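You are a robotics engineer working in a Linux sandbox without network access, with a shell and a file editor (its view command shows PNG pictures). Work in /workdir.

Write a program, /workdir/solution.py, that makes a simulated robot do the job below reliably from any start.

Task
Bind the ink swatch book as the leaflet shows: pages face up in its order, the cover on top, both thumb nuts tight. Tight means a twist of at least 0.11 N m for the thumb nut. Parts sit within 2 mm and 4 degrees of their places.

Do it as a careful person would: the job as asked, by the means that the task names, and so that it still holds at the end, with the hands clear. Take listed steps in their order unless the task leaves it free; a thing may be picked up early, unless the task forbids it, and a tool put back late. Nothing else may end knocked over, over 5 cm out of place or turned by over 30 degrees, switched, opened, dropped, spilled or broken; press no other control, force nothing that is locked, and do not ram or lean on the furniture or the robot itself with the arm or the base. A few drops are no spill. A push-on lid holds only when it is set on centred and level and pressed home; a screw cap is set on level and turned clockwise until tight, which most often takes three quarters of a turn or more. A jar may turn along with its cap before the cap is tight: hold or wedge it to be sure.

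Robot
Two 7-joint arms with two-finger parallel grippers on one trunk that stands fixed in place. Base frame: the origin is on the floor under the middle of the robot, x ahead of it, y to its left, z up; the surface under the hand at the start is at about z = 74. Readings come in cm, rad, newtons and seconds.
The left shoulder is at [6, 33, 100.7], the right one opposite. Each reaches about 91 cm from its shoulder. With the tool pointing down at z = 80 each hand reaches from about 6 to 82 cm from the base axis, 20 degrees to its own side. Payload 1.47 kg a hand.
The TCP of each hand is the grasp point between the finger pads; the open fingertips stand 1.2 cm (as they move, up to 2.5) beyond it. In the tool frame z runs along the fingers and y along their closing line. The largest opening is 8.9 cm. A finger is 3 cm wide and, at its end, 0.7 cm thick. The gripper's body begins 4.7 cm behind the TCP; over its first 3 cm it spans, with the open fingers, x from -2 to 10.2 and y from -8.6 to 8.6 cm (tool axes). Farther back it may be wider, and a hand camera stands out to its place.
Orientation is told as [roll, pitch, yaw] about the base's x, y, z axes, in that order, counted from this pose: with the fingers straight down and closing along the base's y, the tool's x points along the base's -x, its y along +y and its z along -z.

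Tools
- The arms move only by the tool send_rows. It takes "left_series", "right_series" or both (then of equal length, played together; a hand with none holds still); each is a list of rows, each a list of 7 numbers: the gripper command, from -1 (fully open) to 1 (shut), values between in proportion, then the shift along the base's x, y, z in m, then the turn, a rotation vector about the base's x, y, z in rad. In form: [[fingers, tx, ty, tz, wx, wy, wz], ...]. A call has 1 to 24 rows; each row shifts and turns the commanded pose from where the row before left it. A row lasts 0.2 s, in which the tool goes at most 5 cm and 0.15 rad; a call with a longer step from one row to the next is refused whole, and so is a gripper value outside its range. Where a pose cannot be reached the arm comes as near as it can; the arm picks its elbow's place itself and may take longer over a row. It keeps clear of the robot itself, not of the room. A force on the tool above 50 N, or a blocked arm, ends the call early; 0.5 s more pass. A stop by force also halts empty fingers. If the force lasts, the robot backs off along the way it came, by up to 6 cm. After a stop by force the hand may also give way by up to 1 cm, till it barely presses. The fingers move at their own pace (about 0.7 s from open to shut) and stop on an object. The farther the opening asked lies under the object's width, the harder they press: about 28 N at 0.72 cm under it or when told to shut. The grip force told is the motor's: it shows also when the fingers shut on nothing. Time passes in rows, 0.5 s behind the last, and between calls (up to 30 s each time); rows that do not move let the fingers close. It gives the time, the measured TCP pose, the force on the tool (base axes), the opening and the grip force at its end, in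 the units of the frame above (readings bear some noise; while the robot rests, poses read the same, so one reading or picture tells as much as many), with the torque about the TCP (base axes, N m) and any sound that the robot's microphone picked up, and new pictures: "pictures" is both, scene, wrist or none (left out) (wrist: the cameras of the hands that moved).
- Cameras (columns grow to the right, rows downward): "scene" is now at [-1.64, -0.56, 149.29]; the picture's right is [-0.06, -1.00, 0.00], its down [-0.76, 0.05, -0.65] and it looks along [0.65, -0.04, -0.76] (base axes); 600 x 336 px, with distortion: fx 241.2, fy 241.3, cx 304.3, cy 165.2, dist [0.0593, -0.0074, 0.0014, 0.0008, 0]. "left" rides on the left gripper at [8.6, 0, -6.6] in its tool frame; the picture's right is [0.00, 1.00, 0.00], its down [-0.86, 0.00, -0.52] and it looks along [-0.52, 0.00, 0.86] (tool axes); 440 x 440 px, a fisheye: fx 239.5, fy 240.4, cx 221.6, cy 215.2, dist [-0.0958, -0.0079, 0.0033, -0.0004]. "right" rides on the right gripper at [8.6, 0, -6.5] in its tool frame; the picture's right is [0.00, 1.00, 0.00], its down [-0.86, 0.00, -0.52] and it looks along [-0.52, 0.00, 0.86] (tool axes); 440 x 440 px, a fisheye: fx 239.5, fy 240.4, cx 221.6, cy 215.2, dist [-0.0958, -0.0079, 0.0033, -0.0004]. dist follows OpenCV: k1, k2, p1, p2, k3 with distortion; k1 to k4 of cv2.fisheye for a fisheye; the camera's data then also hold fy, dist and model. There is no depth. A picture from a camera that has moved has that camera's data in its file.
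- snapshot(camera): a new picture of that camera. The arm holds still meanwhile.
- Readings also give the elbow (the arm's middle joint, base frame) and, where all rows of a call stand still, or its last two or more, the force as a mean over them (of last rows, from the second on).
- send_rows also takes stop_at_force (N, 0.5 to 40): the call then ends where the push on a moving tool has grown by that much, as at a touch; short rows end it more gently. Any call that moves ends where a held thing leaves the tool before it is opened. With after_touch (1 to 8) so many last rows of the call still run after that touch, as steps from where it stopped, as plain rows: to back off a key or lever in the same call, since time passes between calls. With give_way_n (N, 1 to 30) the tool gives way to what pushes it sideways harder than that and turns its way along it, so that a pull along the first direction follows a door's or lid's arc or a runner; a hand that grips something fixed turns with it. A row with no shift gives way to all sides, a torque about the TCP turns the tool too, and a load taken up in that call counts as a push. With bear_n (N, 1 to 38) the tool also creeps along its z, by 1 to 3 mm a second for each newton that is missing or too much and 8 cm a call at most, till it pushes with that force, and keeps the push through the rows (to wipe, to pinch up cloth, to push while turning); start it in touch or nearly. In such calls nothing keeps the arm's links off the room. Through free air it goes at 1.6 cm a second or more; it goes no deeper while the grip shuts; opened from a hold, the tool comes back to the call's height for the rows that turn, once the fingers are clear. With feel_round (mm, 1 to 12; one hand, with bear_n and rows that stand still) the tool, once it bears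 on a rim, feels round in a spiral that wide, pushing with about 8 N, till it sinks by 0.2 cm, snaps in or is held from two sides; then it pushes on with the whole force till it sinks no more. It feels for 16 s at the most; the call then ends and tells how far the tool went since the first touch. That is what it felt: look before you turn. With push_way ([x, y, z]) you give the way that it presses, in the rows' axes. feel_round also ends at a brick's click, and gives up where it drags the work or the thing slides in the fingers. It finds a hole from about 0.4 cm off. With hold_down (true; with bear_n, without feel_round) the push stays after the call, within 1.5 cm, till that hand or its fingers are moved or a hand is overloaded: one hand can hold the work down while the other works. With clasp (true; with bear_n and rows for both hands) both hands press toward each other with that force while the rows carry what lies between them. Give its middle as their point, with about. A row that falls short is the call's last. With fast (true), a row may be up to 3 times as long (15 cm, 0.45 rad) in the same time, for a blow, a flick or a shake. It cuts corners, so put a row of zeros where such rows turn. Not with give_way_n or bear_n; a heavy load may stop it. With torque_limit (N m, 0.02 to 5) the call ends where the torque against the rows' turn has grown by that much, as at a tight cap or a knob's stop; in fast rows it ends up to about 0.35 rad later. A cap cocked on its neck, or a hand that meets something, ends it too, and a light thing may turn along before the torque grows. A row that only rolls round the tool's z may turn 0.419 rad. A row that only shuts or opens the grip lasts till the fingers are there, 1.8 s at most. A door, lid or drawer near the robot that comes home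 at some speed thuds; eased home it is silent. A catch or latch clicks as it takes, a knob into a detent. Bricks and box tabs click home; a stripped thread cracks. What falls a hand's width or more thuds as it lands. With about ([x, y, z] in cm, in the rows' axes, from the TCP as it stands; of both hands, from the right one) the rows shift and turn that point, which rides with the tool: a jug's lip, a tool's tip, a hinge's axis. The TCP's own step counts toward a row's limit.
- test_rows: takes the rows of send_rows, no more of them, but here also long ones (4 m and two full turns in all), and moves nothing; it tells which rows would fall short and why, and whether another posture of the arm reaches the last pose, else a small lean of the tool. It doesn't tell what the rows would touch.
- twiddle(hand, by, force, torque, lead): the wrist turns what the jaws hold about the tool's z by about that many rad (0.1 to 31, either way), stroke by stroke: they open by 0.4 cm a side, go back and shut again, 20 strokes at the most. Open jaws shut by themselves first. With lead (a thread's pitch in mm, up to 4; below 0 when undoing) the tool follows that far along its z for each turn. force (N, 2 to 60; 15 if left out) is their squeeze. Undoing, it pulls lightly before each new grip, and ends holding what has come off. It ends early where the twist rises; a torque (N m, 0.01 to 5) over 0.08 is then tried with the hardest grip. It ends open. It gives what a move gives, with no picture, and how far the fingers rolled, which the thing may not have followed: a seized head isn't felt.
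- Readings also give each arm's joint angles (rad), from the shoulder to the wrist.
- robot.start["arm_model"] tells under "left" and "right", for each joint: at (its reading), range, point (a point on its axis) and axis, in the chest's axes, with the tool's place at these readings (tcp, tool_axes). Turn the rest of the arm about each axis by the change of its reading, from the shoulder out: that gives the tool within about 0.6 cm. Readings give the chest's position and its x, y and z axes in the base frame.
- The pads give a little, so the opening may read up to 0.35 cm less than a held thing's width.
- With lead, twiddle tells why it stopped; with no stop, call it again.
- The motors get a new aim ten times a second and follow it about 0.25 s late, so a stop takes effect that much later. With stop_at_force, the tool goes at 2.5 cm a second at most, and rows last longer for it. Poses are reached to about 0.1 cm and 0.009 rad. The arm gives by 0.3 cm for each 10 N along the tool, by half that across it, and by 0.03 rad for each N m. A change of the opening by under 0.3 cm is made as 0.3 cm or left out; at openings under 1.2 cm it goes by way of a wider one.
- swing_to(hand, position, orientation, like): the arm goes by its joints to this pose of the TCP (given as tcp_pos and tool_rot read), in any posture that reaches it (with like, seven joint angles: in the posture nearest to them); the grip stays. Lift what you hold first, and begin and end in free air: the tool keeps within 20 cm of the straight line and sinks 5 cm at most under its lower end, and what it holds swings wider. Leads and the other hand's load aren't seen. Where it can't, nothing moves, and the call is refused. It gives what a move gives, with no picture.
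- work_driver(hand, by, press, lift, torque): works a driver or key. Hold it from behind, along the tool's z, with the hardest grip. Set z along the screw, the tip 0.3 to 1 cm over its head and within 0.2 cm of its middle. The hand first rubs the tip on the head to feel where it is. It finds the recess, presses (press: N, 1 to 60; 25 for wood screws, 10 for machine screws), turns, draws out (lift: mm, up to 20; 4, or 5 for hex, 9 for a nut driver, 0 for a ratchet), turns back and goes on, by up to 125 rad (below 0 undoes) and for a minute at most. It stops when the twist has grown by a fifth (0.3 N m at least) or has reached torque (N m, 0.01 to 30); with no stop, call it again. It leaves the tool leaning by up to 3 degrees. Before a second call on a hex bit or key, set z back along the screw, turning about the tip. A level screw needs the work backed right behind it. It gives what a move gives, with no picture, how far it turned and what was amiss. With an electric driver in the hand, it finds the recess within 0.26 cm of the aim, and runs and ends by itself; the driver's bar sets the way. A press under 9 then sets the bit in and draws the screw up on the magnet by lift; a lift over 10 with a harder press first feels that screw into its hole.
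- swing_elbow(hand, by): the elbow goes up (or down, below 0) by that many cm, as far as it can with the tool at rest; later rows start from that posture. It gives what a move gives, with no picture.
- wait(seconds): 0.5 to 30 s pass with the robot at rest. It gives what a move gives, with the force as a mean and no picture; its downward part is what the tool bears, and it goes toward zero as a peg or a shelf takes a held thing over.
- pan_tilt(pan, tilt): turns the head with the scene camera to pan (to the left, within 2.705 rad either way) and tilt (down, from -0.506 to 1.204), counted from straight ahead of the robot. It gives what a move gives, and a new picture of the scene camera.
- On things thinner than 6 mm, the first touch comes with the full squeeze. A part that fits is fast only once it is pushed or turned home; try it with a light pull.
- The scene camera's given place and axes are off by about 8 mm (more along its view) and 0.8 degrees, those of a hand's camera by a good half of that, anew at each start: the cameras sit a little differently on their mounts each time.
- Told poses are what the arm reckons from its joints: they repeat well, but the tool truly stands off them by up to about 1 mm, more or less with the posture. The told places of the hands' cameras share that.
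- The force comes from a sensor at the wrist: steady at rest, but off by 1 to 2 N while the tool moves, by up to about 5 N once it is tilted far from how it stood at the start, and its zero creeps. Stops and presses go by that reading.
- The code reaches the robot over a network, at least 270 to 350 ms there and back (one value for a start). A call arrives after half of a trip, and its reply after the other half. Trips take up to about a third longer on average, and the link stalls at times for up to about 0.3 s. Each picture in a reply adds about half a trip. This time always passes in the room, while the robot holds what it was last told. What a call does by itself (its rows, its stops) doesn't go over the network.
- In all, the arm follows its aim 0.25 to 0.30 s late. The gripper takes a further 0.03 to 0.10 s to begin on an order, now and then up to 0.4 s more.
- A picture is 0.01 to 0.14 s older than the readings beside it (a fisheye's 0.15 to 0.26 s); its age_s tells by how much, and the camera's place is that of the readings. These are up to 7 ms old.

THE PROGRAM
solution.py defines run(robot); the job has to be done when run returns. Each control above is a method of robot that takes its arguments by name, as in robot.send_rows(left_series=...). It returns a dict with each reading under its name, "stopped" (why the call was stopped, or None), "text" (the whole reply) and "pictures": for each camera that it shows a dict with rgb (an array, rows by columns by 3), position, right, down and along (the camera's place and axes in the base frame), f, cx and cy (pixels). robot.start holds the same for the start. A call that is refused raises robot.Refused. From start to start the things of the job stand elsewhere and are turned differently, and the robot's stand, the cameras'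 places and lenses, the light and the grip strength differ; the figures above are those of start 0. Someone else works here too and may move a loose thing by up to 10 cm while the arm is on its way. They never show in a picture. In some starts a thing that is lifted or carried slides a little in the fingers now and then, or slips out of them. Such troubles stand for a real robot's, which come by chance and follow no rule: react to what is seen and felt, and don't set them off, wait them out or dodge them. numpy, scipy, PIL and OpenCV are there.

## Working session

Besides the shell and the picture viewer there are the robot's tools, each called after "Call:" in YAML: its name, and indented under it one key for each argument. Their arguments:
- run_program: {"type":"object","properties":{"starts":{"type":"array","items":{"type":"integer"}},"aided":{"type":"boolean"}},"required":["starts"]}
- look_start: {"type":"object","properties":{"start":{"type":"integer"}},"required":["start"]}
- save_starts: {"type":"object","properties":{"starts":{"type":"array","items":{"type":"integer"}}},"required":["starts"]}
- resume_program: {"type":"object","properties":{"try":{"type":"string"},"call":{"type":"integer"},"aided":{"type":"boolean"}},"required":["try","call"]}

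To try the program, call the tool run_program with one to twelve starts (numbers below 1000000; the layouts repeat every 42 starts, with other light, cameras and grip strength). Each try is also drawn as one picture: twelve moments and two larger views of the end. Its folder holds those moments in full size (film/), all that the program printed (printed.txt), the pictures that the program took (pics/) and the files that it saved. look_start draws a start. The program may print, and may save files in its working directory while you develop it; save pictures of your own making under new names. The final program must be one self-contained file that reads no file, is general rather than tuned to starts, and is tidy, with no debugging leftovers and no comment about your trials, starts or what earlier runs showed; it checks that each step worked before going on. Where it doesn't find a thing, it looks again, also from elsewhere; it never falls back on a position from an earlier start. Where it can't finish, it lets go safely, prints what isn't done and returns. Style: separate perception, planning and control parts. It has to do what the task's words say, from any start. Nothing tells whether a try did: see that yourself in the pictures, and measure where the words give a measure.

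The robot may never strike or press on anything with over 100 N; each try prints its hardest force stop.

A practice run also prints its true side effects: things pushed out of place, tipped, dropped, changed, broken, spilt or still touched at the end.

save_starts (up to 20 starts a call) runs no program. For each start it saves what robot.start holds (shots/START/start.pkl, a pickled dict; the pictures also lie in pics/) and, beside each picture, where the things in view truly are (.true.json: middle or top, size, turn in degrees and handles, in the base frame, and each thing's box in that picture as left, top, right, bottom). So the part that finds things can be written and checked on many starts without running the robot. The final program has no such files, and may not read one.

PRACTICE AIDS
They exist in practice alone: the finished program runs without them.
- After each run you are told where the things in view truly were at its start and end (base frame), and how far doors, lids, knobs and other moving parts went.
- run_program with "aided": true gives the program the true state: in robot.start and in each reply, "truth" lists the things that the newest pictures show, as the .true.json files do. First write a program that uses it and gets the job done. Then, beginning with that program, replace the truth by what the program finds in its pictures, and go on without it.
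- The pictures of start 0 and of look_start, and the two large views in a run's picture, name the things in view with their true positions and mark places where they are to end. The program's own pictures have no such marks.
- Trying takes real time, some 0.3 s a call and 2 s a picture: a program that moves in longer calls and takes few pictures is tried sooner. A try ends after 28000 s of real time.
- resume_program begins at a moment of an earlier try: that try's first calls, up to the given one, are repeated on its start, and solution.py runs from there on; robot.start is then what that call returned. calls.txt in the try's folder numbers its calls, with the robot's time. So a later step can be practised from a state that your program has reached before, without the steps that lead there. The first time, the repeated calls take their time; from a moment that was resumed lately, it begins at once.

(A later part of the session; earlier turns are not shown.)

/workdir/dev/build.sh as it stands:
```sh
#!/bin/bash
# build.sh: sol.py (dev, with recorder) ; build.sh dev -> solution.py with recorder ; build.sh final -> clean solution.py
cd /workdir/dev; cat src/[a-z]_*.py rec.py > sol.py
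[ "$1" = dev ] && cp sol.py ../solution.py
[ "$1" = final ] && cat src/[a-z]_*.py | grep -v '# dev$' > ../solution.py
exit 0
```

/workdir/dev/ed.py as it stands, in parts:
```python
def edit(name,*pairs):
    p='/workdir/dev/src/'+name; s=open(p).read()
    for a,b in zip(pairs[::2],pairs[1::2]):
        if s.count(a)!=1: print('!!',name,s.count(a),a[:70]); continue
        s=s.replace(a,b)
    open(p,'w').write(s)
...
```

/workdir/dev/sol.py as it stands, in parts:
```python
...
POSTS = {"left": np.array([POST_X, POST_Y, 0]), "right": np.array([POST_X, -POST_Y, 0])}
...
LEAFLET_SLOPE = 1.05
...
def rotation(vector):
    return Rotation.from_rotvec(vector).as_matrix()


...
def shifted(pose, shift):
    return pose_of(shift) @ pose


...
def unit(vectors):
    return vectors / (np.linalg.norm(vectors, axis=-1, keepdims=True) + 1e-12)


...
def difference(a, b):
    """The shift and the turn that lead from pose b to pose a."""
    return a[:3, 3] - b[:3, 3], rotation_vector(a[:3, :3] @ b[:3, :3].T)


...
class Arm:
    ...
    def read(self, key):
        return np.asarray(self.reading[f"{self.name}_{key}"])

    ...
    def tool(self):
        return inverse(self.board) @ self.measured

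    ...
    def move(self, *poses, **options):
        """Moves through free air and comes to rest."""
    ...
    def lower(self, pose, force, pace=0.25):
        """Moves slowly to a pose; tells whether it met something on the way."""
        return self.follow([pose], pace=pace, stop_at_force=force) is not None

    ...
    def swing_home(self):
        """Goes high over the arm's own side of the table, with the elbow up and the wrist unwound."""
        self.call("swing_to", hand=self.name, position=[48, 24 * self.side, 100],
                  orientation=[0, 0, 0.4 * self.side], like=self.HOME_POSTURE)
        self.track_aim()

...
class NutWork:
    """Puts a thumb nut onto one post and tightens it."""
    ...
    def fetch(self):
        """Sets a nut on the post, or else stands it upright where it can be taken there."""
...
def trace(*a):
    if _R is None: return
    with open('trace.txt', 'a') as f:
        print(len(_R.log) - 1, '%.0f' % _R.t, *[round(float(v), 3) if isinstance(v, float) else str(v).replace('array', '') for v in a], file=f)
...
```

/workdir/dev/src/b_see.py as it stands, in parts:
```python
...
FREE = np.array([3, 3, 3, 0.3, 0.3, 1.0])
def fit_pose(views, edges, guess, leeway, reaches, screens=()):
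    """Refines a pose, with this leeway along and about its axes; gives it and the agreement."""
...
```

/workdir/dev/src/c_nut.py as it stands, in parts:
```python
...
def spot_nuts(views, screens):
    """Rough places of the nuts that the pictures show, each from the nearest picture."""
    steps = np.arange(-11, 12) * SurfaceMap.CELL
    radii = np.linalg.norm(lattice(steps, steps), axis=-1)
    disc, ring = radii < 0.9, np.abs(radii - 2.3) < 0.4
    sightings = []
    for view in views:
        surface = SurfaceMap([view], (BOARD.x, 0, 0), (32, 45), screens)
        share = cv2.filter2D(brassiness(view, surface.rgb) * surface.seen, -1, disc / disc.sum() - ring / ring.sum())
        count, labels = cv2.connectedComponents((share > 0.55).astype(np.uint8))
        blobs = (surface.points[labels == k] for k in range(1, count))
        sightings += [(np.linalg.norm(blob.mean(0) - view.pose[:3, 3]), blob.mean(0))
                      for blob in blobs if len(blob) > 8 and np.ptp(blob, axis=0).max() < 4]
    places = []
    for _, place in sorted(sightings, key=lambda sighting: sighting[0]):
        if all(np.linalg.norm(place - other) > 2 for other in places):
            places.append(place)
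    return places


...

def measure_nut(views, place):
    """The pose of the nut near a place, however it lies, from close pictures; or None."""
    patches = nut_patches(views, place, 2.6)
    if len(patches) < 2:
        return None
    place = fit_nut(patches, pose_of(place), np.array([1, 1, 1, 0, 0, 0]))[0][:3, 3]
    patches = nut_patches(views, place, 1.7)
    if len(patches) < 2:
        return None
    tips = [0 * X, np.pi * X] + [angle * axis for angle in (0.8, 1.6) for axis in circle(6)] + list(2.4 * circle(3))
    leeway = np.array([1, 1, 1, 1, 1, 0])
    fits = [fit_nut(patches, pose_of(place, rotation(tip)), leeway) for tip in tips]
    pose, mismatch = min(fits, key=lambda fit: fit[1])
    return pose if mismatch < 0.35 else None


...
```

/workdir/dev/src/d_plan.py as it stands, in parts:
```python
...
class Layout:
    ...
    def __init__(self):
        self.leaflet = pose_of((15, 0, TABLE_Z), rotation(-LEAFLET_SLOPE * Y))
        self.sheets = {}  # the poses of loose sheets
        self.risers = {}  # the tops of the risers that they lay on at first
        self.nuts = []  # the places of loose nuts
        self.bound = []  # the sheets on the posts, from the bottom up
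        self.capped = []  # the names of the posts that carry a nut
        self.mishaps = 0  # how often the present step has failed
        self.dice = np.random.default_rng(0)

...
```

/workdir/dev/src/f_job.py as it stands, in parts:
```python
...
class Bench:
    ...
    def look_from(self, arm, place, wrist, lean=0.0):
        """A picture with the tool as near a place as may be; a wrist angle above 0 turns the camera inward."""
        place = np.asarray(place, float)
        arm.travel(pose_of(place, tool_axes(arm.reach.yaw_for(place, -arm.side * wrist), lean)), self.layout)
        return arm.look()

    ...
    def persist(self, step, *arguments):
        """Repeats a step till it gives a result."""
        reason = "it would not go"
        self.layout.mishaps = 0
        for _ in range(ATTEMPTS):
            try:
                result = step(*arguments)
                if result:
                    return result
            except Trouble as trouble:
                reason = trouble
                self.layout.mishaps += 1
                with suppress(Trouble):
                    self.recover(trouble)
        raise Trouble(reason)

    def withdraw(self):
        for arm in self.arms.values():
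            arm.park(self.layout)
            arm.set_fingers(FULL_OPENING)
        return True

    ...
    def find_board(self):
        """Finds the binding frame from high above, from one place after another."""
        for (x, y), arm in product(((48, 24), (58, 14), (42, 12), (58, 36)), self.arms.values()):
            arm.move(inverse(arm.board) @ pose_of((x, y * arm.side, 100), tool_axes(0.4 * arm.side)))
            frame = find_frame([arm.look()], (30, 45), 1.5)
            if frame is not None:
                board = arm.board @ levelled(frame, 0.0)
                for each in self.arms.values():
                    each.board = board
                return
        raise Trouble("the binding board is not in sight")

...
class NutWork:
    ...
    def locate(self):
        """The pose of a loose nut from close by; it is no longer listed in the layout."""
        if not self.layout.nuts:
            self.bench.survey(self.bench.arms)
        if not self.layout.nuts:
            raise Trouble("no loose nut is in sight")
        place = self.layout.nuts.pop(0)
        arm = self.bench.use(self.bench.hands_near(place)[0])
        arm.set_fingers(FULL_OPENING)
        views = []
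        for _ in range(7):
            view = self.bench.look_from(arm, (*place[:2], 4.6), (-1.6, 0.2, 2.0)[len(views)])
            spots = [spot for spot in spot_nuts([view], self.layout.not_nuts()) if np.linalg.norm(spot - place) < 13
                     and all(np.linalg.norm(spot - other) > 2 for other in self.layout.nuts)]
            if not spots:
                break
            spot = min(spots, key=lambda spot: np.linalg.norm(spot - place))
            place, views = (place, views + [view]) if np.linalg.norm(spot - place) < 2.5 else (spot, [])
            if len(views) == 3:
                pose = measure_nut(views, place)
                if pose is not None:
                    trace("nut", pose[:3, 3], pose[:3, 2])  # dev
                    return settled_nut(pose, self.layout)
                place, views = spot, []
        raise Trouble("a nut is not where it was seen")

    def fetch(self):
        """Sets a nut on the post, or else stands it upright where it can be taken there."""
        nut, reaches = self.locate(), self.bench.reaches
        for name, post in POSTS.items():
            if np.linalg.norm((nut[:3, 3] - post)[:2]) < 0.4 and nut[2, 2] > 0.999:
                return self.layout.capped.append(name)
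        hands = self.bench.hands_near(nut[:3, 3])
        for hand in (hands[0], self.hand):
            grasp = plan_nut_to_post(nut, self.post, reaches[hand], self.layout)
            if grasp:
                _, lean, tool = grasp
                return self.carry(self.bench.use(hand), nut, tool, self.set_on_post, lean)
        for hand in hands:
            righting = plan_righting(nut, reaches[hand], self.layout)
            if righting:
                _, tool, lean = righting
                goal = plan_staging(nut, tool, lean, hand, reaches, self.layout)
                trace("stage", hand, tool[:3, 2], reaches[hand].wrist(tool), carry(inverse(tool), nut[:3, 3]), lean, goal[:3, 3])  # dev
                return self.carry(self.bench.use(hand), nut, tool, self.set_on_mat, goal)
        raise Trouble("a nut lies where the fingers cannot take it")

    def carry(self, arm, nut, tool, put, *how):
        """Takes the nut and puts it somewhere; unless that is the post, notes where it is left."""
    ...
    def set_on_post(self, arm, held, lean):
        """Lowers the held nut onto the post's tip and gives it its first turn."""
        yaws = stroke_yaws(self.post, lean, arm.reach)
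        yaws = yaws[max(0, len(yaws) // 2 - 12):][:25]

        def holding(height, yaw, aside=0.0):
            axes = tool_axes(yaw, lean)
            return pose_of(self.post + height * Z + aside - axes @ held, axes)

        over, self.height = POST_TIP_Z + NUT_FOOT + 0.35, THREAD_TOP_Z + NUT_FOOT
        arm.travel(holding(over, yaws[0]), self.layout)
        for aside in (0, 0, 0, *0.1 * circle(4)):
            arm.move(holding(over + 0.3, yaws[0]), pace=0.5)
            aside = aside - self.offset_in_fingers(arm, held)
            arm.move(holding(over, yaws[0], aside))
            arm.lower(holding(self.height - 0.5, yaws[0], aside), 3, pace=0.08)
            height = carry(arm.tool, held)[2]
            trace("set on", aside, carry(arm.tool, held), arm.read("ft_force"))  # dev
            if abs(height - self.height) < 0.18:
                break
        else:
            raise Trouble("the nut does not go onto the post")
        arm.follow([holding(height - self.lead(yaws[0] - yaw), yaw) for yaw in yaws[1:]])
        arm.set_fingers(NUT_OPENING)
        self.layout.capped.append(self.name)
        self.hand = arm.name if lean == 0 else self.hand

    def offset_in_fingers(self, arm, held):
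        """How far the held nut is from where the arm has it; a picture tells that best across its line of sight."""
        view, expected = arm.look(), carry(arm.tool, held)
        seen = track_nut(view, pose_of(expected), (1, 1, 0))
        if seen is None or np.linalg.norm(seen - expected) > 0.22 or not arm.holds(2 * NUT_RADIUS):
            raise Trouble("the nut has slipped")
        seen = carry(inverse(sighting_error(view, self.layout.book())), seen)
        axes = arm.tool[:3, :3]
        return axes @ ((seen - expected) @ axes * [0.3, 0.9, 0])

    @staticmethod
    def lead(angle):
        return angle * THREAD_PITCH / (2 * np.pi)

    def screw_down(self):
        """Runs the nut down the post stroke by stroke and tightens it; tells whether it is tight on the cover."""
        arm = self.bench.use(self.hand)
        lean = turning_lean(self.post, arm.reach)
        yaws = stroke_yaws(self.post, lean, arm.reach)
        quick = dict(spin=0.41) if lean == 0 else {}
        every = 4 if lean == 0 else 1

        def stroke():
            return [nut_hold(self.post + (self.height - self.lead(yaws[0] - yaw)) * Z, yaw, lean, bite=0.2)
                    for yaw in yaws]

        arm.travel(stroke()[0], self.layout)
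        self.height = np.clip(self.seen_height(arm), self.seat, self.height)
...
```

```bash
cd /workdir/dev; cat src/b_see.py; cat mkexp.py ed.py summ.py
```

```text
# =============================================================================
# Perception
# =============================================================================

# Points on the edges of a thing, the edges' directions, the way out of the surface
# that each edge bounds, that surface's colour, and the height of the wall under the edge.
Edges = namedtuple("Edges", "points tangents outward colours walls")


def tint(rgb):
    """Two log colour ratios and the log brightness."""
    red, green, blue = np.moveaxis(np.log(np.maximum(rgb, 0) + 6.0), -1, 0)
    return np.stack([red - green, blue - green, (red + green + blue) / 3], -1)


def likeness(rgb, colour, slack=1.0):
    """From 0 to 1, how much pixels look like a colour in any shade."""
    apart = (tint(rgb) - tint(np.asarray(colour, float))) / (np.array([0.13, 0.2, 0.5]) * slack)
    return np.exp(-0.5 * np.sum(apart ** 2, -1))


def camera_pose(picture):
    """The told pose of a picture's camera in the base frame."""
    axes = np.column_stack([picture["right"], picture["down"], picture["along"]])
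    return pose_of(picture["position"], rotation(rotation_vector(axes)))


class View:
    """A hand camera's fisheye picture with the place it was taken from."""

    def __init__(self, picture, board, mount, tool, opening):
        self.told = inverse(board) @ camera_pose(picture)
        self.focal = np.array([picture["f"], picture["fy"]])
        self.centre = np.array([picture["cx"], picture["cy"]])
        self.lens = np.r_[picture["dist"][::-1], 1.0]
        self.tool, self.opening = tool, opening
        self.rgb, self.gain = np.asarray(picture["rgb"], np.float32), 1.0
        self.remount(mount)
        self.balance(self.rgb[self.free > 0], COLOURS["table"])

    def remount(self, mount):
        """Corrects the camera's told place and masks the rim and the gripper."""
        self.pose = self.told @ mount
        self.free = np.zeros(self.rgb.shape[:2], np.uint8)
        lit = cv2.medianBlur((self.rgb.max(-1) > 12).astype(np.uint8), 5)
        cv2.fillConvexPoly(self.free, cv2.convexHull(cv2.findNonZero(lit)), 1)
        for box in gripper_boxes(self.opening):
            corners = self.project(carry(self.tool, box)).round().astype(np.int32)
            cv2.fillConvexPoly(self.free, cv2.convexHull(corners), 0)
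        self.free = cv2.erode(self.free, np.ones((7, 7), np.uint8), borderValue=0)

    def balance(self, samples, colour):
        gain = (np.array(colour) / np.maximum(np.median(samples, 0), 1)).astype(np.float32)
        self.rgb, self.gain = self.rgb * gain, self.gain * gain

    def balance_on_mat(self, board=np.eye(4)):
        spots = lattice(np.arange(-15, 12, 0.5), np.arange(-26, 26, 0.5), MAT_Z)
        rgb, seen = self.sample(carry(board, spots[(outside(FRAME, spots) > 1) & (outside(MAT, spots) < -0.7)]))
        if seen.sum() > 150:
            hues = tint(rgb[seen])[:, :2]
            spread = np.linalg.norm(hues - np.median(hues, 0), axis=1)
            self.balance(rgb[seen][spread <= np.median(spread)], COLOURS["mat"])

    def project(self, points, pose=None):
        pose = self.pose if pose is None else pose
        local = (points - pose[:3, 3]) @ pose[:3, :3]
        angle = np.arctan2(np.hypot(local[..., 0], local[..., 1]), local[..., 2]).clip(0, 1.5)
        radius = angle * np.polyval(self.lens, angle ** 2)
        return unit(local[..., :2]) * radius[..., None] * self.focal + self.centre

    def at(self, pixels):
        """The colours at pixels, and which of them show the room."""
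        shape = pixels.shape[:-1]
        table = pixels.reshape(shape[0], -1, 2).astype(np.float32)
        return (cv2.remap(self.rgb, table, None, cv2.INTER_LINEAR).reshape(*shape, 3),
                cv2.remap(self.free, table, None, cv2.INTER_NEAREST).reshape(shape) > 0)

    def sample(self, points):
        return self.at(self.project(points))

    def screened(self, points, screens):
        """Which points lie behind any of these flat things (pose, outline)."""
        hidden = np.zeros(points.shape[:-1], bool)
        for pose, outline in screens:
            eye, local = carry(inverse(pose), self.pose[:3, 3]), carry(inverse(pose), points)
            share = eye[2] / np.maximum(eye[2] - local[..., 2:], 1e-6)
            hidden |= (local[..., 2] < 0) & (outside(outline, eye + share * (local - eye)) < 0)
        return hidden


# ---- Fitting known outlines to the edges in pictures

def rect_edges(rect, colour, z=0.0, hollow=False, wall=0.0, spacing=0.4):
    points, outward = [], []
    for normal, along, across, extent in ((X, Y, rect.depth, rect.length), (Y, X, rect.length, rect.depth)):
        for side, step in product((1, -1), np.linspace(-1, 1, max(4, int(extent / spacing)))):
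            points.append([rect.x, 0, z] + side * normal * across / 2 + along * step * (extent / 2 - 0.25))
            outward.append(side * normal * (-1 if hollow else 1))
    return plane_edges(np.array(points), np.array(outward), colour, wall)


def plane_edges(points, outward, colour, wall):
    count = len(points)
    return Edges(points, np.cross(Z, outward), outward, np.tile(COLOURS[colour], (count, 1)), np.full(count, wall))


def joined(*parts):
    return Edges(*(np.concatenate(field) for field in zip(*parts)))


def sheet_edges(sheet):
    holes = [plane_edges(hole + HOLE_RADIUS * circle(10), -circle(10), sheet.name, 0.0) for hole in holes_of(sheet)]
    return joined(rect_edges(sheet.outline, sheet.name, wall=SHEET_THICKNESS), rect_edges(sheet.label, "paper"), *holes)


FRAME_EDGES = rect_edges(FRAME, "wood", spacing=0.3)
EMPTY_FRAME_EDGES = joined(FRAME_EDGES, rect_edges(POCKET, "wood", hollow=True))
EMPTY_BOARD_EDGES = joined(EMPTY_FRAME_EDGES, rect_edges(MAT, "mat", MAT_Z, spacing=1.5))


class EdgeMatch:
    """Where one picture shows the edges of a thing, sought within `reach` pixels of a guess."""

    STEP, MARGIN = 0.5, 6

    def __init__(self, view, edges, pose, reach, screens=()):
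        eye = carry(inverse(pose), view.pose[:3, 3])
        wall_in_sight = np.sum((eye - edges.points) * edges.outward, 1) > 0
        points = edges.points - np.outer(wall_in_sight * edges.walls / 2, Z)
        pixels, ahead, beyond = (view.project(carry(pose, points + 0.01 * way))
                                 for way in (0, edges.tangents, edges.outward))
        along = unit(ahead - pixels)
        normals = along[:, ::-1] * [1, -1]
        normals *= np.sign(np.sum(normals * (beyond - pixels), 1))[:, None]

        count = int(reach / self.STEP) + self.MARGIN
        offsets = np.arange(-count, count + 1) * self.STEP
        lines = pixels[:, None] + normals[:, None] * offsets[:, None]
        profile = np.mean([view.at(lines + side * along[:, None])[0] for side in (-1, 0, 1)], 0)
        slope = np.linalg.norm(gaussian_filter1d(profile, 1.5, axis=1, order=1), axis=2) / self.STEP
        like = likeness(profile, edges.colours[:, None], slack=1.6)
        within, without = np.roll(like, self.MARGIN - 1, 1), np.roll(like, 1 - self.MARGIN, 1)
        before, after = np.roll(slope, 1, 1), np.roll(slope, -1, 1)
        score = np.sqrt(slope) * (within - without) * (slope > np.maximum(before, after)) * (slope > 2.5)
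        score[:, np.abs(offsets) > reach] = 0
        best = np.arange(len(points)), score.argmax(1)
        bend = np.minimum(before[best] - 2 * slope[best] + after[best], -1e-6)
        offset = offsets[best[1]] + self.STEP * (before[best] - after[best]) / (2 * bend)

        in_sight = view.at(pixels)[1] & ~view.screened(carry(pose, points), screens)
        found = in_sight & (score[best] > 0.3)
        self.view, self.in_sight = view, in_sight.sum()
        self.points, self.normals = points[found], normals[found]
        self.pixels = (pixels + normals * offset[:, None])[found]

    def misses(self, pose, camera=None):
        return np.sum((self.view.project(carry(pose, self.points), camera) - self.pixels) * self.normals, 1)


def agreement(matches, pose):
    """The share of the edge points in sight that lie on an edge in the pictures."""
    hits = sum(np.sum(np.abs(match.misses(pose)) < 1.0) for match in matches)
    return hits / max(sum(match.in_sight for match in matches), 25)


def robust_solution(misses, start):
    return least_squares(misses, start, loss="cauchy", f_scale=0.5, x_scale="jac", max_nfev=40).x


LEVEL = np.array([3, 3, 3, 1e-4, 1e-4, 1.0])
FREE = np.array([3, 3, 3, 0.3, 0.3, 1.0])


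def fit_pose(views, edges, guess, leeway, reaches, screens=()):
    """Refines a pose, with this leeway along and about its axes; gives it and the agreement."""
    change = np.zeros(6)
    for reach in reaches:
        matches = [EdgeMatch(view, edges, guess @ nudge(change * leeway), reach, screens) for view in views]

        def misses(trial):
            pose = guess @ nudge(trial * leeway)
            return np.concatenate([match.misses(pose) * 2 / reach for match in matches] + [0.3 * trial])

        change = robust_solution(misses, change)
    pose = guess @ nudge(change * leeway)
    return pose, agreement(matches, pose)


def calibrate(views):
    """From views of the empty board: how the camera sits on its mount and where the board truly is."""
    leeway = np.r_[LEVEL, 1, 1, 1, 0.02, 0.02, 0.02]
    sightings = [(view, find_frame([view], (12, 14), 0.04)) for view in views]
    matches = [EdgeMatch(view, EMPTY_BOARD_EDGES, pose, 2) for view, pose in sightings if pose is not None]
    if len(matches) < 3:
        raise Trouble("the binding frame shows in too few pictures")

    def unpack(trial):
        return nudge((trial * leeway)[6:]), nudge((trial * leeway)[:6])

    def misses(trial):
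        mount, board = unpack(trial)
        return np.concatenate([m.misses(board, m.view.told @ mount) / softness for m in matches] + [0.3 * trial])

    change = np.zeros(12)
    for softness, reach in ((10, 5), (2, 3), (1, 2), (1, 2)):
        change = robust_solution(misses, change)
        mount, board = unpack(change)
        for view in views:
            view.remount(mount)
            view.balance_on_mat(board)
        matches = [EdgeMatch(view, EMPTY_BOARD_EDGES, board, reach) for view in views]
    if agreement(matches, board) < 0.6:
        raise Trouble("the pictures of the binding frame do not agree")
    return mount, board


def sighting_error(view, screens=()):
    """Where the board seems to be in a close picture; things near it seem off by as much."""
    leeway = np.array([0.05, 0.05, 0.05, 1e-4, 1e-4, 0.005])
    board, quality = fit_pose([view], FRAME_EDGES, np.eye(4), leeway, (6, 3, 2), screens)
    return board if quality > 0.6 else np.eye(4)


# ---- Finding things in a map of the work surface

class SurfaceMap:
    """Pictures laid out flat on a level plane."""

    CELL = 0.25

    def __init__(self, views, centre, half_size, screens=()):
        xs, ys = (centre[k] + np.arange(-half_size[k], half_size[k], self.CELL) for k in (0, 1))
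        self.points = lattice(xs, ys, centre[2])
        self.rgb = np.zeros(self.points.shape, np.float32)
        nearest = np.full(self.points.shape[:2], np.inf)
        for view in views:
            rgb, seen = view.sample(self.points)
            distance = np.linalg.norm(self.points - view.pose[:3, 3], axis=-1)
            better = seen & (distance < nearest) & ~view.screened(self.points, screens)
            self.rgb[better], nearest[better] = rgb[better], distance[better]
        self.seen = np.isfinite(nearest)

    def match(self, zones, yaws):
        """The best level pose of a pattern of zones (colour, rectangle, cut-out, weight), and its score."""
        steps = np.arange(-40, 41) * self.CELL
        layers = {name: np.where(self.seen, likeness(self.rgb, COLOURS[name], 1.3), 0.2).astype(np.float32)
                  for name in {zone[0] for zone in zones}}
        best_pose, best_score = None, -np.inf
        for yaw in yaws:
            spots = lattice(steps, steps) @ rotation(yaw * Z)
            score = 0
            for name, rect, cut, weight in zones:
                kernel = np.clip(0.5 - outside(rect, spots) / self.CELL, 0, 1)
                if cut is not None:
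                    kernel *= np.clip(0.5 + outside(cut, spots) / self.CELL, 0, 1)
                score = score + cv2.filter2D(layers[name], -1, kernel * weight / kernel.sum(),
                                             borderType=cv2.BORDER_CONSTANT)
            if score.max() > best_score:
                spot = self.points[np.unravel_index(score.argmax(), score.shape)]
                best_pose, best_score = pose_of(spot, rotation(yaw * Z)), score.max()
        return best_pose, best_score


def find_frame(views, half_size, yaw_range):
    """The pose of the empty binding frame, sought this far round where it is thought to be; or None."""
    zones = [("wood", FRAME, POCKET, 0.45), ("plate", POCKET, None, 0.35), ("mat", grown(FRAME, 1.2), FRAME, 0.2)]
    yaws = np.linspace(-yaw_range, yaw_range, 3 + 2 * int(yaw_range / 0.075))
    guess, score = SurfaceMap(views, (0, 0, 0), half_size).match(zones, yaws)
    if score < 0.35:
        return None
    for view in views:
        view.balance_on_mat(guess)
    pose, quality = fit_pose(views, EMPTY_FRAME_EDGES, guess, LEVEL, reaches=(16, 8, 4, 2))
    return pose if quality > 0.6 else None


def find_sheet(views, sheet, centre, half_size, screens):
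    """The pose of a face-up sheet, sought this far round a point at about its height; or None."""
    zones = [(sheet.name, sheet.outline, sheet.label, 0.65), ("paper", sheet.label, None, 0.35),
             (sheet.name, grown(sheet.outline, 0.8), sheet.outline, -0.3), (sheet.name, sheet.label, None, -0.2)]
    guess, score = SurfaceMap(views, centre, half_size, screens).match(zones, np.arange(72) * np.pi / 36)
    pose = track_sheet(views, sheet, guess) if score > 0.3 else None
    if pose is None or sheet.label.x != 0:
        return pose
    return spine_forward(views, sheet, pose)


def track_sheet(views, sheet, guess):
    """The pose of a sheet that is nearly where it is guessed to be, or None."""
    edges, label = sheet_edges(sheet), rect_edges(sheet.label, "paper")
    guesses = [guess] + [fit_pose(views, part, guess, FREE, (reach, 8, 4))[0] for part, reach in ((label, 20), (edges, 12))]
    pose, quality = max((fit_pose(views, edges, rough, FREE, (5, 3, 2)) for rough in guesses), key=lambda fit: fit[1])
    return pose if quality > 0.55 else None


def spine_forward(views, sheet, pose):
    """Of a pose and its half turn, the one whose holes lie where the pictures show them."""
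    holes = np.concatenate([hole + 0.12 * circle(6) for hole in holes_of(sheet)])

    def card_at_holes(trial):
        samples = [view.sample(carry(trial, holes)) for view in views]
        return sum(np.where(seen, likeness(rgb, COLOURS[sheet.name], 1.5), 0.5).sum() for rgb, seen in samples)

    return min((pose, pose @ pose_of(axes=rotation(np.pi * Z))), key=card_at_holes)


def read_leaflet(view):
    """The pages from the bottom up, as the stripes of the leaflet's view from above show
    them, and the leaflet's pose; or None."""
    cell, face = 0.15, rotation(-LEAFLET_SLOPE * Y)
    pitch = round(STRIPE_WIDTH / cell)
    best_score, best = 0.4 ** len(PAGES), None
    for yaw in np.arange(-0.15, 0.16, 0.05):
        plane = pose_of((15, 0, TABLE_Z), rotation(yaw * Z) @ face)
        points = carry(plane, lattice(np.arange(-4, 12, cell), np.arange(-40, 20, 0.5)))
        rgb, seen = view.sample(points)
        likes = np.array([likeness(rgb, COLOURS[name], 1.5) for name in [p.name for p in PAGES] + ["paper"]])
        shares = [cv2.blur(like * seen / (likes.sum(0) + 0.02), (21, 3)) for like in likes[:-1]]
        for order in permutations(range(len(PAGES))):
            score = np.prod([np.roll(shares[k], -row * pitch, 0) for row, k in enumerate(order)], 0)
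            if score.max() > best_score:
                lowest = points[np.unravel_index(score.argmax(), score.shape)]
                best_score, best = score.max(), (order, lowest + 1.5 * STRIPE_WIDTH * plane[:3, 0])
    if best is None:
        return None
    order, stripes = best
    eye, offset = view.pose[:3, 3], face @ STRIPES_AT
    stripes = eye + (stripes - eye) * (TABLE_Z + offset[2] - eye[2]) / (stripes[2] - eye[2])
    return [PAGES[k] for k in order], pose_of(stripes - offset, face)
# mkexp.py RUN START CALL expfile : builds solution.py that restores the state and runs exp(bench)
import sys,pickle,base64
run,s,call,f=sys.argv[1:]
st=open(f'/workdir/runs/{int(run):03d}_start{s}/state{call}.pkl','rb').read()
src=open('/workdir/dev/sol.py').read()+f'''
import base64
def _run(robot):
    st=_pk.loads(base64.b64decode({base64.b64encode(st)!r}))
    bench=Bench(robot); L=bench.layout
    for n,a in bench.arms.items(): a.__dict__.update(st['arms'][n]); a.track_aim(); a.grip=a.opening
    bench.at_work=st['at_work']; L.leaflet=st['leaflet']; L.nuts=st['nuts']; L.capped=st['capped']; L.bound=PAGES+[COVER]
    L.risers={{s:st['risers'][s.name] for s in L.bound if s.name in st['risers']}}
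    exp(bench)
'''+open(f).read()
open('/workdir/solution.py','w').write(src)
def edit(name,*pairs):
    p='/workdir/dev/src/'+name; s=open(p).read()
    for a,b in zip(pairs[::2],pairs[1::2]):
        if s.count(a)!=1: print('!!',name,s.count(a),a[:70]); continue
        s=s.replace(a,b)
    open(p,'w').write(s)
def block(name,start,end,new):
    p='/workdir/dev/src/'+name; s=open(p).read()
    assert s.count(start)==1,(start,s.count(start))
    i=s.index(start); j=s.index(end,i+1) if end else len(s)
    open(p,'w').write(s[:i]+new+s[j:])
import sys,glob,re
for d in sorted(glob.glob('/workdir/runs/%03d_*'%int(sys.argv[1])),key=lambda d:int(d.split('start')[1])):
    try: L=open(d+'/trace.txt').read().strip().split('\n')
    except: continue
    tw=[];prev=False
    for l in L:
        if ' twist ' in l:
            if not prev: tw.append([])
            tw[-1].append(float(l.split()[3]))
        prev=' twist ' in l
    s=int(d.split('start')[1])
    print('==',s,'L%d'%(s%42),'t',L[-1].split()[1] if L[-1][:1].isdigit() else '?','set-on',sum('set on' in l for l in L),'stage',sum(' stage ' in l for l in L),'plans',sum(' plan ' in l for l in L),'tw',[(len(t),sorted(t)[-2:]) for t in tw][:6],open(d+'/printed.txt').read().strip()[:200])
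    T=[l for l in L if re.search('TROUBLE|REFUSED|Error|short |SOUND',l)]
    for l in T[:int(sys.argv[2]) if len(sys.argv)>2 else 8]: print('    ',l[:200].replace('TROUBLE ',''))
```

```bash
cd /workdir/dev; rm -rf old/src3; cp -r src old/src3; cat > /tmp/e.py <<'E'
import sys; sys.path.insert(0,'/workdir/dev')
from ed import *
edit('f_job.py',
'''            arm.lower(holding(self.height - 0.5, yaws[0], aside), 3, pace=0.08)
            height = carry(arm.tool, held)[2]
            trace("set on", aside, carry(arm.tool, held), arm.read("ft_force"))  # dev
            if abs(height - self.height) < 0.18:
                break
''','''            arm.lower(holding(self.height - 0.5, yaws[0], aside), 3, pace=0.08)
            height = carry(arm.tool, held)[2]
            trace("set on", aside, carry(arm.tool, held), arm.read("ft_force"))  # dev
            if self.caught(arm):
                break
''',
'''    def offset_in_fingers(self, arm, held):''','''    @staticmethod
    def caught(arm):
        """Whether the post holds the nut against a light sideways push."""
        pose = arm.target
        stopped = arm.lower(shifted(pose, 0.5 * pose[:3, 1]), 3, pace=0.06)
        trace("caught", stopped, difference(arm.tool, pose)[0], arm.read("ft_force"))  # dev
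        arm.move(pose, pace=0.15)
        return stopped

    def offset_in_fingers(self, arm, held):''',
'''np.linalg.norm((nut[:3, 3] - post)[:2]) < 0.4 and nut[2, 2] > 0.999''','''np.linalg.norm((nut[:3, 3] - post)[:2]) < 0.6 and abs(nut[2, 2]) > 0.9''',
'''        views = []
        for _ in range(7):
            view = self.bench.look_from(arm, (*place[:2], 4.6), (-1.6, 0.2, 2.0)[len(views)])
''','''        sightings = []
        for _ in range(7):
            view = self.bench.look_from(arm, (*place[:2], 4.6), (-1.6, 0.2, 2.0)[len(sightings)])
''',
'''            place, views = (place, views + [view]) if np.linalg.norm(spot - place) < 2.5 else (spot, [])
            if len(views) == 3:
                pose = measure_nut(views, place)
''','''            place, sightings = (place, sightings + [(view, spot)]) if np.linalg.norm(spot - place) < 3 else (spot, [])
            if len(sightings) == 3:
                pose = measure_nut(*zip(*sightings))
''',
'''                place, views = spot, []
''','''                place, sightings = spot, []
''',
'''            except Trouble as trouble:
                reason = trouble
''','''            except (Trouble, ValueError, cv2.error) as trouble:  # the last two: a picture with too little to fit
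                reason = trouble
''',
'''        for arm in self.arms.values():
            arm.swing_home()
        self.find_board()
''','''        self.persist(self.find_board)
''',
'''        for (x, y), arm in product(((48, 24)''','''        for arm in self.arms.values():
            arm.swing_home()
        for (x, y), arm in product(((48, 24)''',
'''                    each.board = board
                return
''','''                    each.board = board
                return True
''')
edit('c_nut.py',
'''def measure_nut(views, place):
    """The pose of the nut near a place, however it lies, from close pictures; or None."""
''','''def triangulate(views, spots):
    """The point nearest to the lines of sight from each camera to its spot."""
    eyes = np.array([view.pose[:3, 3] for view in views])
    across = [np.eye(3) - np.outer(ray, ray) for ray in unit(spots - eyes)]
    return np.linalg.solve(sum(across), sum(part @ eye for part, eye in zip(across, eyes)))


def measure_nut(views, spots):
    """The pose of the nut that close pictures show at these spots, however it lies; or None."""
    place = triangulate(views, spots)
''')
edit('b_see.py',
'''    guesses = [guess] + [fit_pose(views, part, guess, FREE, (reach, 8, 4))[0] for part, reach in ((label, 20), (edges, 12))]
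    pose, quality = max((fit_pose(views, edges, rough, FREE, (5, 3, 2)) for rough in guesses), key=lambda fit: fit[1])
''','''    rough = [fit_pose(views, part, guess, FREE, (reach, 8, 4))[0] for part, reach in ((label, 20), (edges, 12))]
    fits = [fit_pose(views, edges, start, FREE, (5, 3, 2)) for start in [guess] + rough]
    pose, quality = max(fits, key=lambda fit: fit[1])
''')
edit('d_plan.py','''rotation(-LEAFLET_SLOPE * Y))
        self.sheets''','''rotation(-LEAFLET_SLOPE * Y))  # kept clear till it is seen
        self.sheets''')
E
python3 /tmp/e.py; ./build.sh dev; ls /workdir/runs/017_start109 /workdir/runs/017_start116; ls *.py old; cat t10.py | head -40
```

```text
/workdir/runs/017_start109:
calls.txt
film
film.png
log.pkl
pics
printed.txt
solution.py
state176.pkl
trace.txt

/workdir/runs/017_start116:
calls.txt
film
film.png
log.pkl
pics
printed.txt
solution.py
state171.pkl
trace.txt
base.py
cam.py
collect.py
data.py
ed.py
fit0.py
fit1.py
mkexp.py
mont.py
rec.py
show.py
sol.py
summ.py
t1.py
t10.py
t2.py
t3.py
t4.py
t5.py
t7.py
t8.py
t9.py
tnut.py
tplan.py

old:
sol1.py
src1
src2
src3
from show import *
import time
rng=np.random.default_rng(0)
for run,s,k in ((16,87,163),(16,96,163),(16,101,163),(14,55,174),(14,51,163),(16,95,163)):
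    log,V=getviews(run,s); k=max(c for c in V if c<=k); v=view(log,V[k])
    t=[t for t in v.truth if 'cover' in t['name']][0]; c=carry(inverse(v.board),t['centre'])
    g=pose_of(c+[0,0,.15]); ref=track_sheet([v],COVER,g); out=[]; t0=time.time()
    for sc in (.1,.3,.6):
        r=[]
        for i in range(10):
            p=track_sheet([v],COVER,ref@nudge(rng.normal(size=6)*sc*[.2,1,.6,.15,.02,.02]))
            r.append('-' if p is None else 'o' if gap(p,ref)[0]<.15 else 'X')
        out.append(''.join(r))
    print(s,gap(ref,g),out,(time.time()-t0)/30)
```

```bash
cd /workdir/dev; cat > /tmp/exp1.py <<'E'
def exp(bench):
    L=bench.layout
    orig=NutWork.offset_in_fingers
    for name in POSTS:
        errs=[(0.5,0,0),(0,0.5,0),(0,-0.45,0),(0.3,0,0)] if name=='right' else []
        def off(self,arm,held):
            o=orig(self,arm,held)
            return o+arm.tool[:3,:3]@(errs.pop(0) if errs else (0,0,0))
        NutWork.offset_in_fingers=off
        w=NutWork(bench,name)
        bench.persist(lambda: (w.fetch(), name in L.capped)[1])
        trace('EXP forget')
        L.capped.remove(name); L.nuts.insert(0,w.post)
        w.fetch()
        trace('EXP capped',L.capped)
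E
python3 mkexp.py 17 109 176 /tmp/exp1.py
```

```text
(no output)
```

Call:
resume_program:
  try: "017_start109"
  call: 176
  aided: true

```text
start 109: the program ran to its end; ended at 600 s after 131 calls; force stops 0; side effects: none; picture: runs/018_start109/film.png
truly, at the start (base frame, cm): green swatch page middle [72.1, -22.5, 75.8], turned -90.0 degrees; gold swatch page middle [56.9, -22.5, 75.8], turned -90.0 degrees; red swatch page middle [72.7, 13.5, 75.8], turned -90.0 degrees; blue swatch page middle [65.0, -22.5, 75.8], turned -90.0 degrees; swatch book cover middle [65.3, 13.5, 75.8], turned -90.0 degrees; thumb nut middle [55.4, -9.4, 75.4], turned -121.0 degrees; thumb nut middle [64.1, 24.4, 74.5], turned 102.0 degrees
truly, at the end (base frame, cm): green swatch page middle [68.6, -4.5, 75.3], turned -90.0 degrees; gold swatch page middle [68.9, -4.5, 75.6], turned -90.0 degrees; red swatch page middle [69.2, -4.5, 75.8], turned -90.0 degrees; blue swatch page middle [69.5, -4.5, 76.0], turned -90.0 degrees; swatch book cover middle [69.8, -4.5, 76.3], turned -90.0 degrees; thumb nut middle [70.0, -9.1, 77.4], turned 86.0 degrees; thumb nut middle [70.1, 0.1, 77.4], turned -90.0 degrees; binding plate middle [68.5, -4.5, 76.1], turned -90.0 degrees; binding board middle [66.5, -4.5, 74.8], turned -90.0 degrees; swatch book leaflet middle [93.4, 1.0, 87.3], turned -92.0 degrees
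```

```bash
cut -c1-180 /workdir/runs/018_start109/trace.txt
```

```text
8 340 nut [-4.266 28.863 -0.43 ] [0.005 0.048 0.999]
13 353 track_nut [ 0.001 -0.064  0.   ] 0.33 0.97311866
15 358 take left 2.05 2.05 22.0 [-0.4  0.5  0.2]
19 364 track_nut [0.147 0.191 0.   ] 0.134 0.97355527
21 370 stopped left  the force on the tool changed b  along as the tool got [-7.996  4.02   2.97 ] [-0.1  0.3  0.3]
22 372 TROUBLE the nut has slipped
32 396 nut [-7.72   4.376  0.428] [0.041 0.005 0.999]
36 403 track_nut [ 0.026 -0.068  0.   ] 0.075 0.87522584
38 408 take right 2.05 2.05 22.0 [-0.3 -0.3  0.2]
42 413 track_nut [ 0.089 -0.004  0.   ] 0.135 0.9753503
44 418 stopped right : the force on the tool changed   along as the tool got [1.509 4.306 4.52 ] [0.2 0.1 0.7]
44 418 set on [-0.059  0.003  0.001] [1.474 4.632 2.34 ] [0.2 0.1 0.7]
45 420 stopped right  the force on the tool changed b  along as the tool got [1.639 4.266 4.53 ] [-0.5  0.2  0. ]
45 420 caught True [ 0.13 -0.04  0.01] [-0.5  0.2  0. ]
48 429 EXP forget
55 447 nut [1.592 4.629 2.275] [ 0.014 -0.03   0.999]
55 447 EXP capped ['left']
63 469 nut [-13.022  -4.842   0.425] [ 0.032 -0.002  0.999]
67 476 track_nut [ 0.008 -0.014  0.   ] 0.08 0.8800209
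69 481 take right 2.05 2.05 22.1 [-0.1 -0.3 -0.2]
73 486 track_nut [0.061 0.465 0.   ] 0.06 0.9414817
75 492 stopped right : the force on the tool changed   along as the tool got [-7.973 -4.982  3.059] [ 0.1  0.  -0.2]
76 493 TROUBLE the nut has slipped
84 512 nut [-7.923 -4.966  0.458] [ 0.024 -0.024  0.999]
88 520 track_nut [-0.003 -0.062  0.   ] 0.086 0.9041612
90 525 take right 2.05 2.05 22.4 [-0.1 -0.2 -0.2]
94 530 track_nut [0.056 0.011 0.   ] 0.098 0.97715753
96 534 stopped right  the force on the tool changed b  along as the tool got [ 1.517 -5.094  4.849] [0.1 0.1 0.6]
96 534 set on [-0.049 -0.504 -0.001] [ 1.521 -5.088  2.79 ] [0.1 0.1 0.6]
97 536 caught False [ 0.48  -0.061 -0.01 ] [ 0.1 -0.1 -0.1]
100 540 track_nut [0.074 0.054 0.   ] 0.1 0.9747746
102 544 stopped right  the force on the tool changed b  along as the tool got [ 1.018 -4.653  4.859] [0.1 0.1 0.4]
102 544 set on [-0.54  -0.019 -0.   ] [ 1.018 -4.647  2.8  ] [0.1 0.1 0.4]
103 547 caught False [ 0.47  -0.041 -0.02 ] [-0.1  0.1 -0.1]
106 550 track_nut [0.025 0.015 0.   ] 0.097 0.9790378
108 554 stopped right  the force on the tool changed b  along as the tool got [ 1.998 -4.575  4.85 ] [0.  0.  0.2]
108 554 set on [ 0.426 -0.016  0.   ] [ 1.998 -4.579  2.79 ] [0.  0.  0.2]
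109 556 caught False [ 0.48   0.009 -0.04 ] [-0.1 -0.1 -0.3]
112 560 track_nut [0.065 0.028 0.   ] 0.11 0.97386205
114 564 stopped right  the force on the tool changed b  along as the tool got [ 1.647 -4.934  4.839] [0.1 0.2 0.3]
114 564 set on [ 0.028 -0.311  0.001] [ 1.647 -4.922  2.78 ] [0.1 0.2 0.3]
115 567 caught False [ 0.52  -0.011  0.02 ] [-0.1 -0.3  0.3]
118 570 track_nut [0.04  0.014 0.   ] 0.103 0.9754995
120 576 stopped right : the force on the tool changed   along as the tool got [ 1.488 -4.504  4.42 ] [0.5 0.1 0.7]
120 576 set on [-0.042  0.092  0.   ] [ 1.484 -4.498  2.36 ] [0.5 0.1 0.7]
121 578 stopped right  the force on the tool changed b  along as the tool got [ 1.578 -4.514  4.42 ] [-0.5  0.3  0.2]
121 578 caught True [ 0.09 -0.01  0.  ] [-0.5  0.3  0.2]
124 586 EXP forget
131 599 nut [ 1.593 -4.631  2.298] [0.075 0.005 0.997]
131 599 EXP capped ['left', 'right']
```

```bash
cd /workdir/dev; ./build.sh dev
```

```text
(no output)
```

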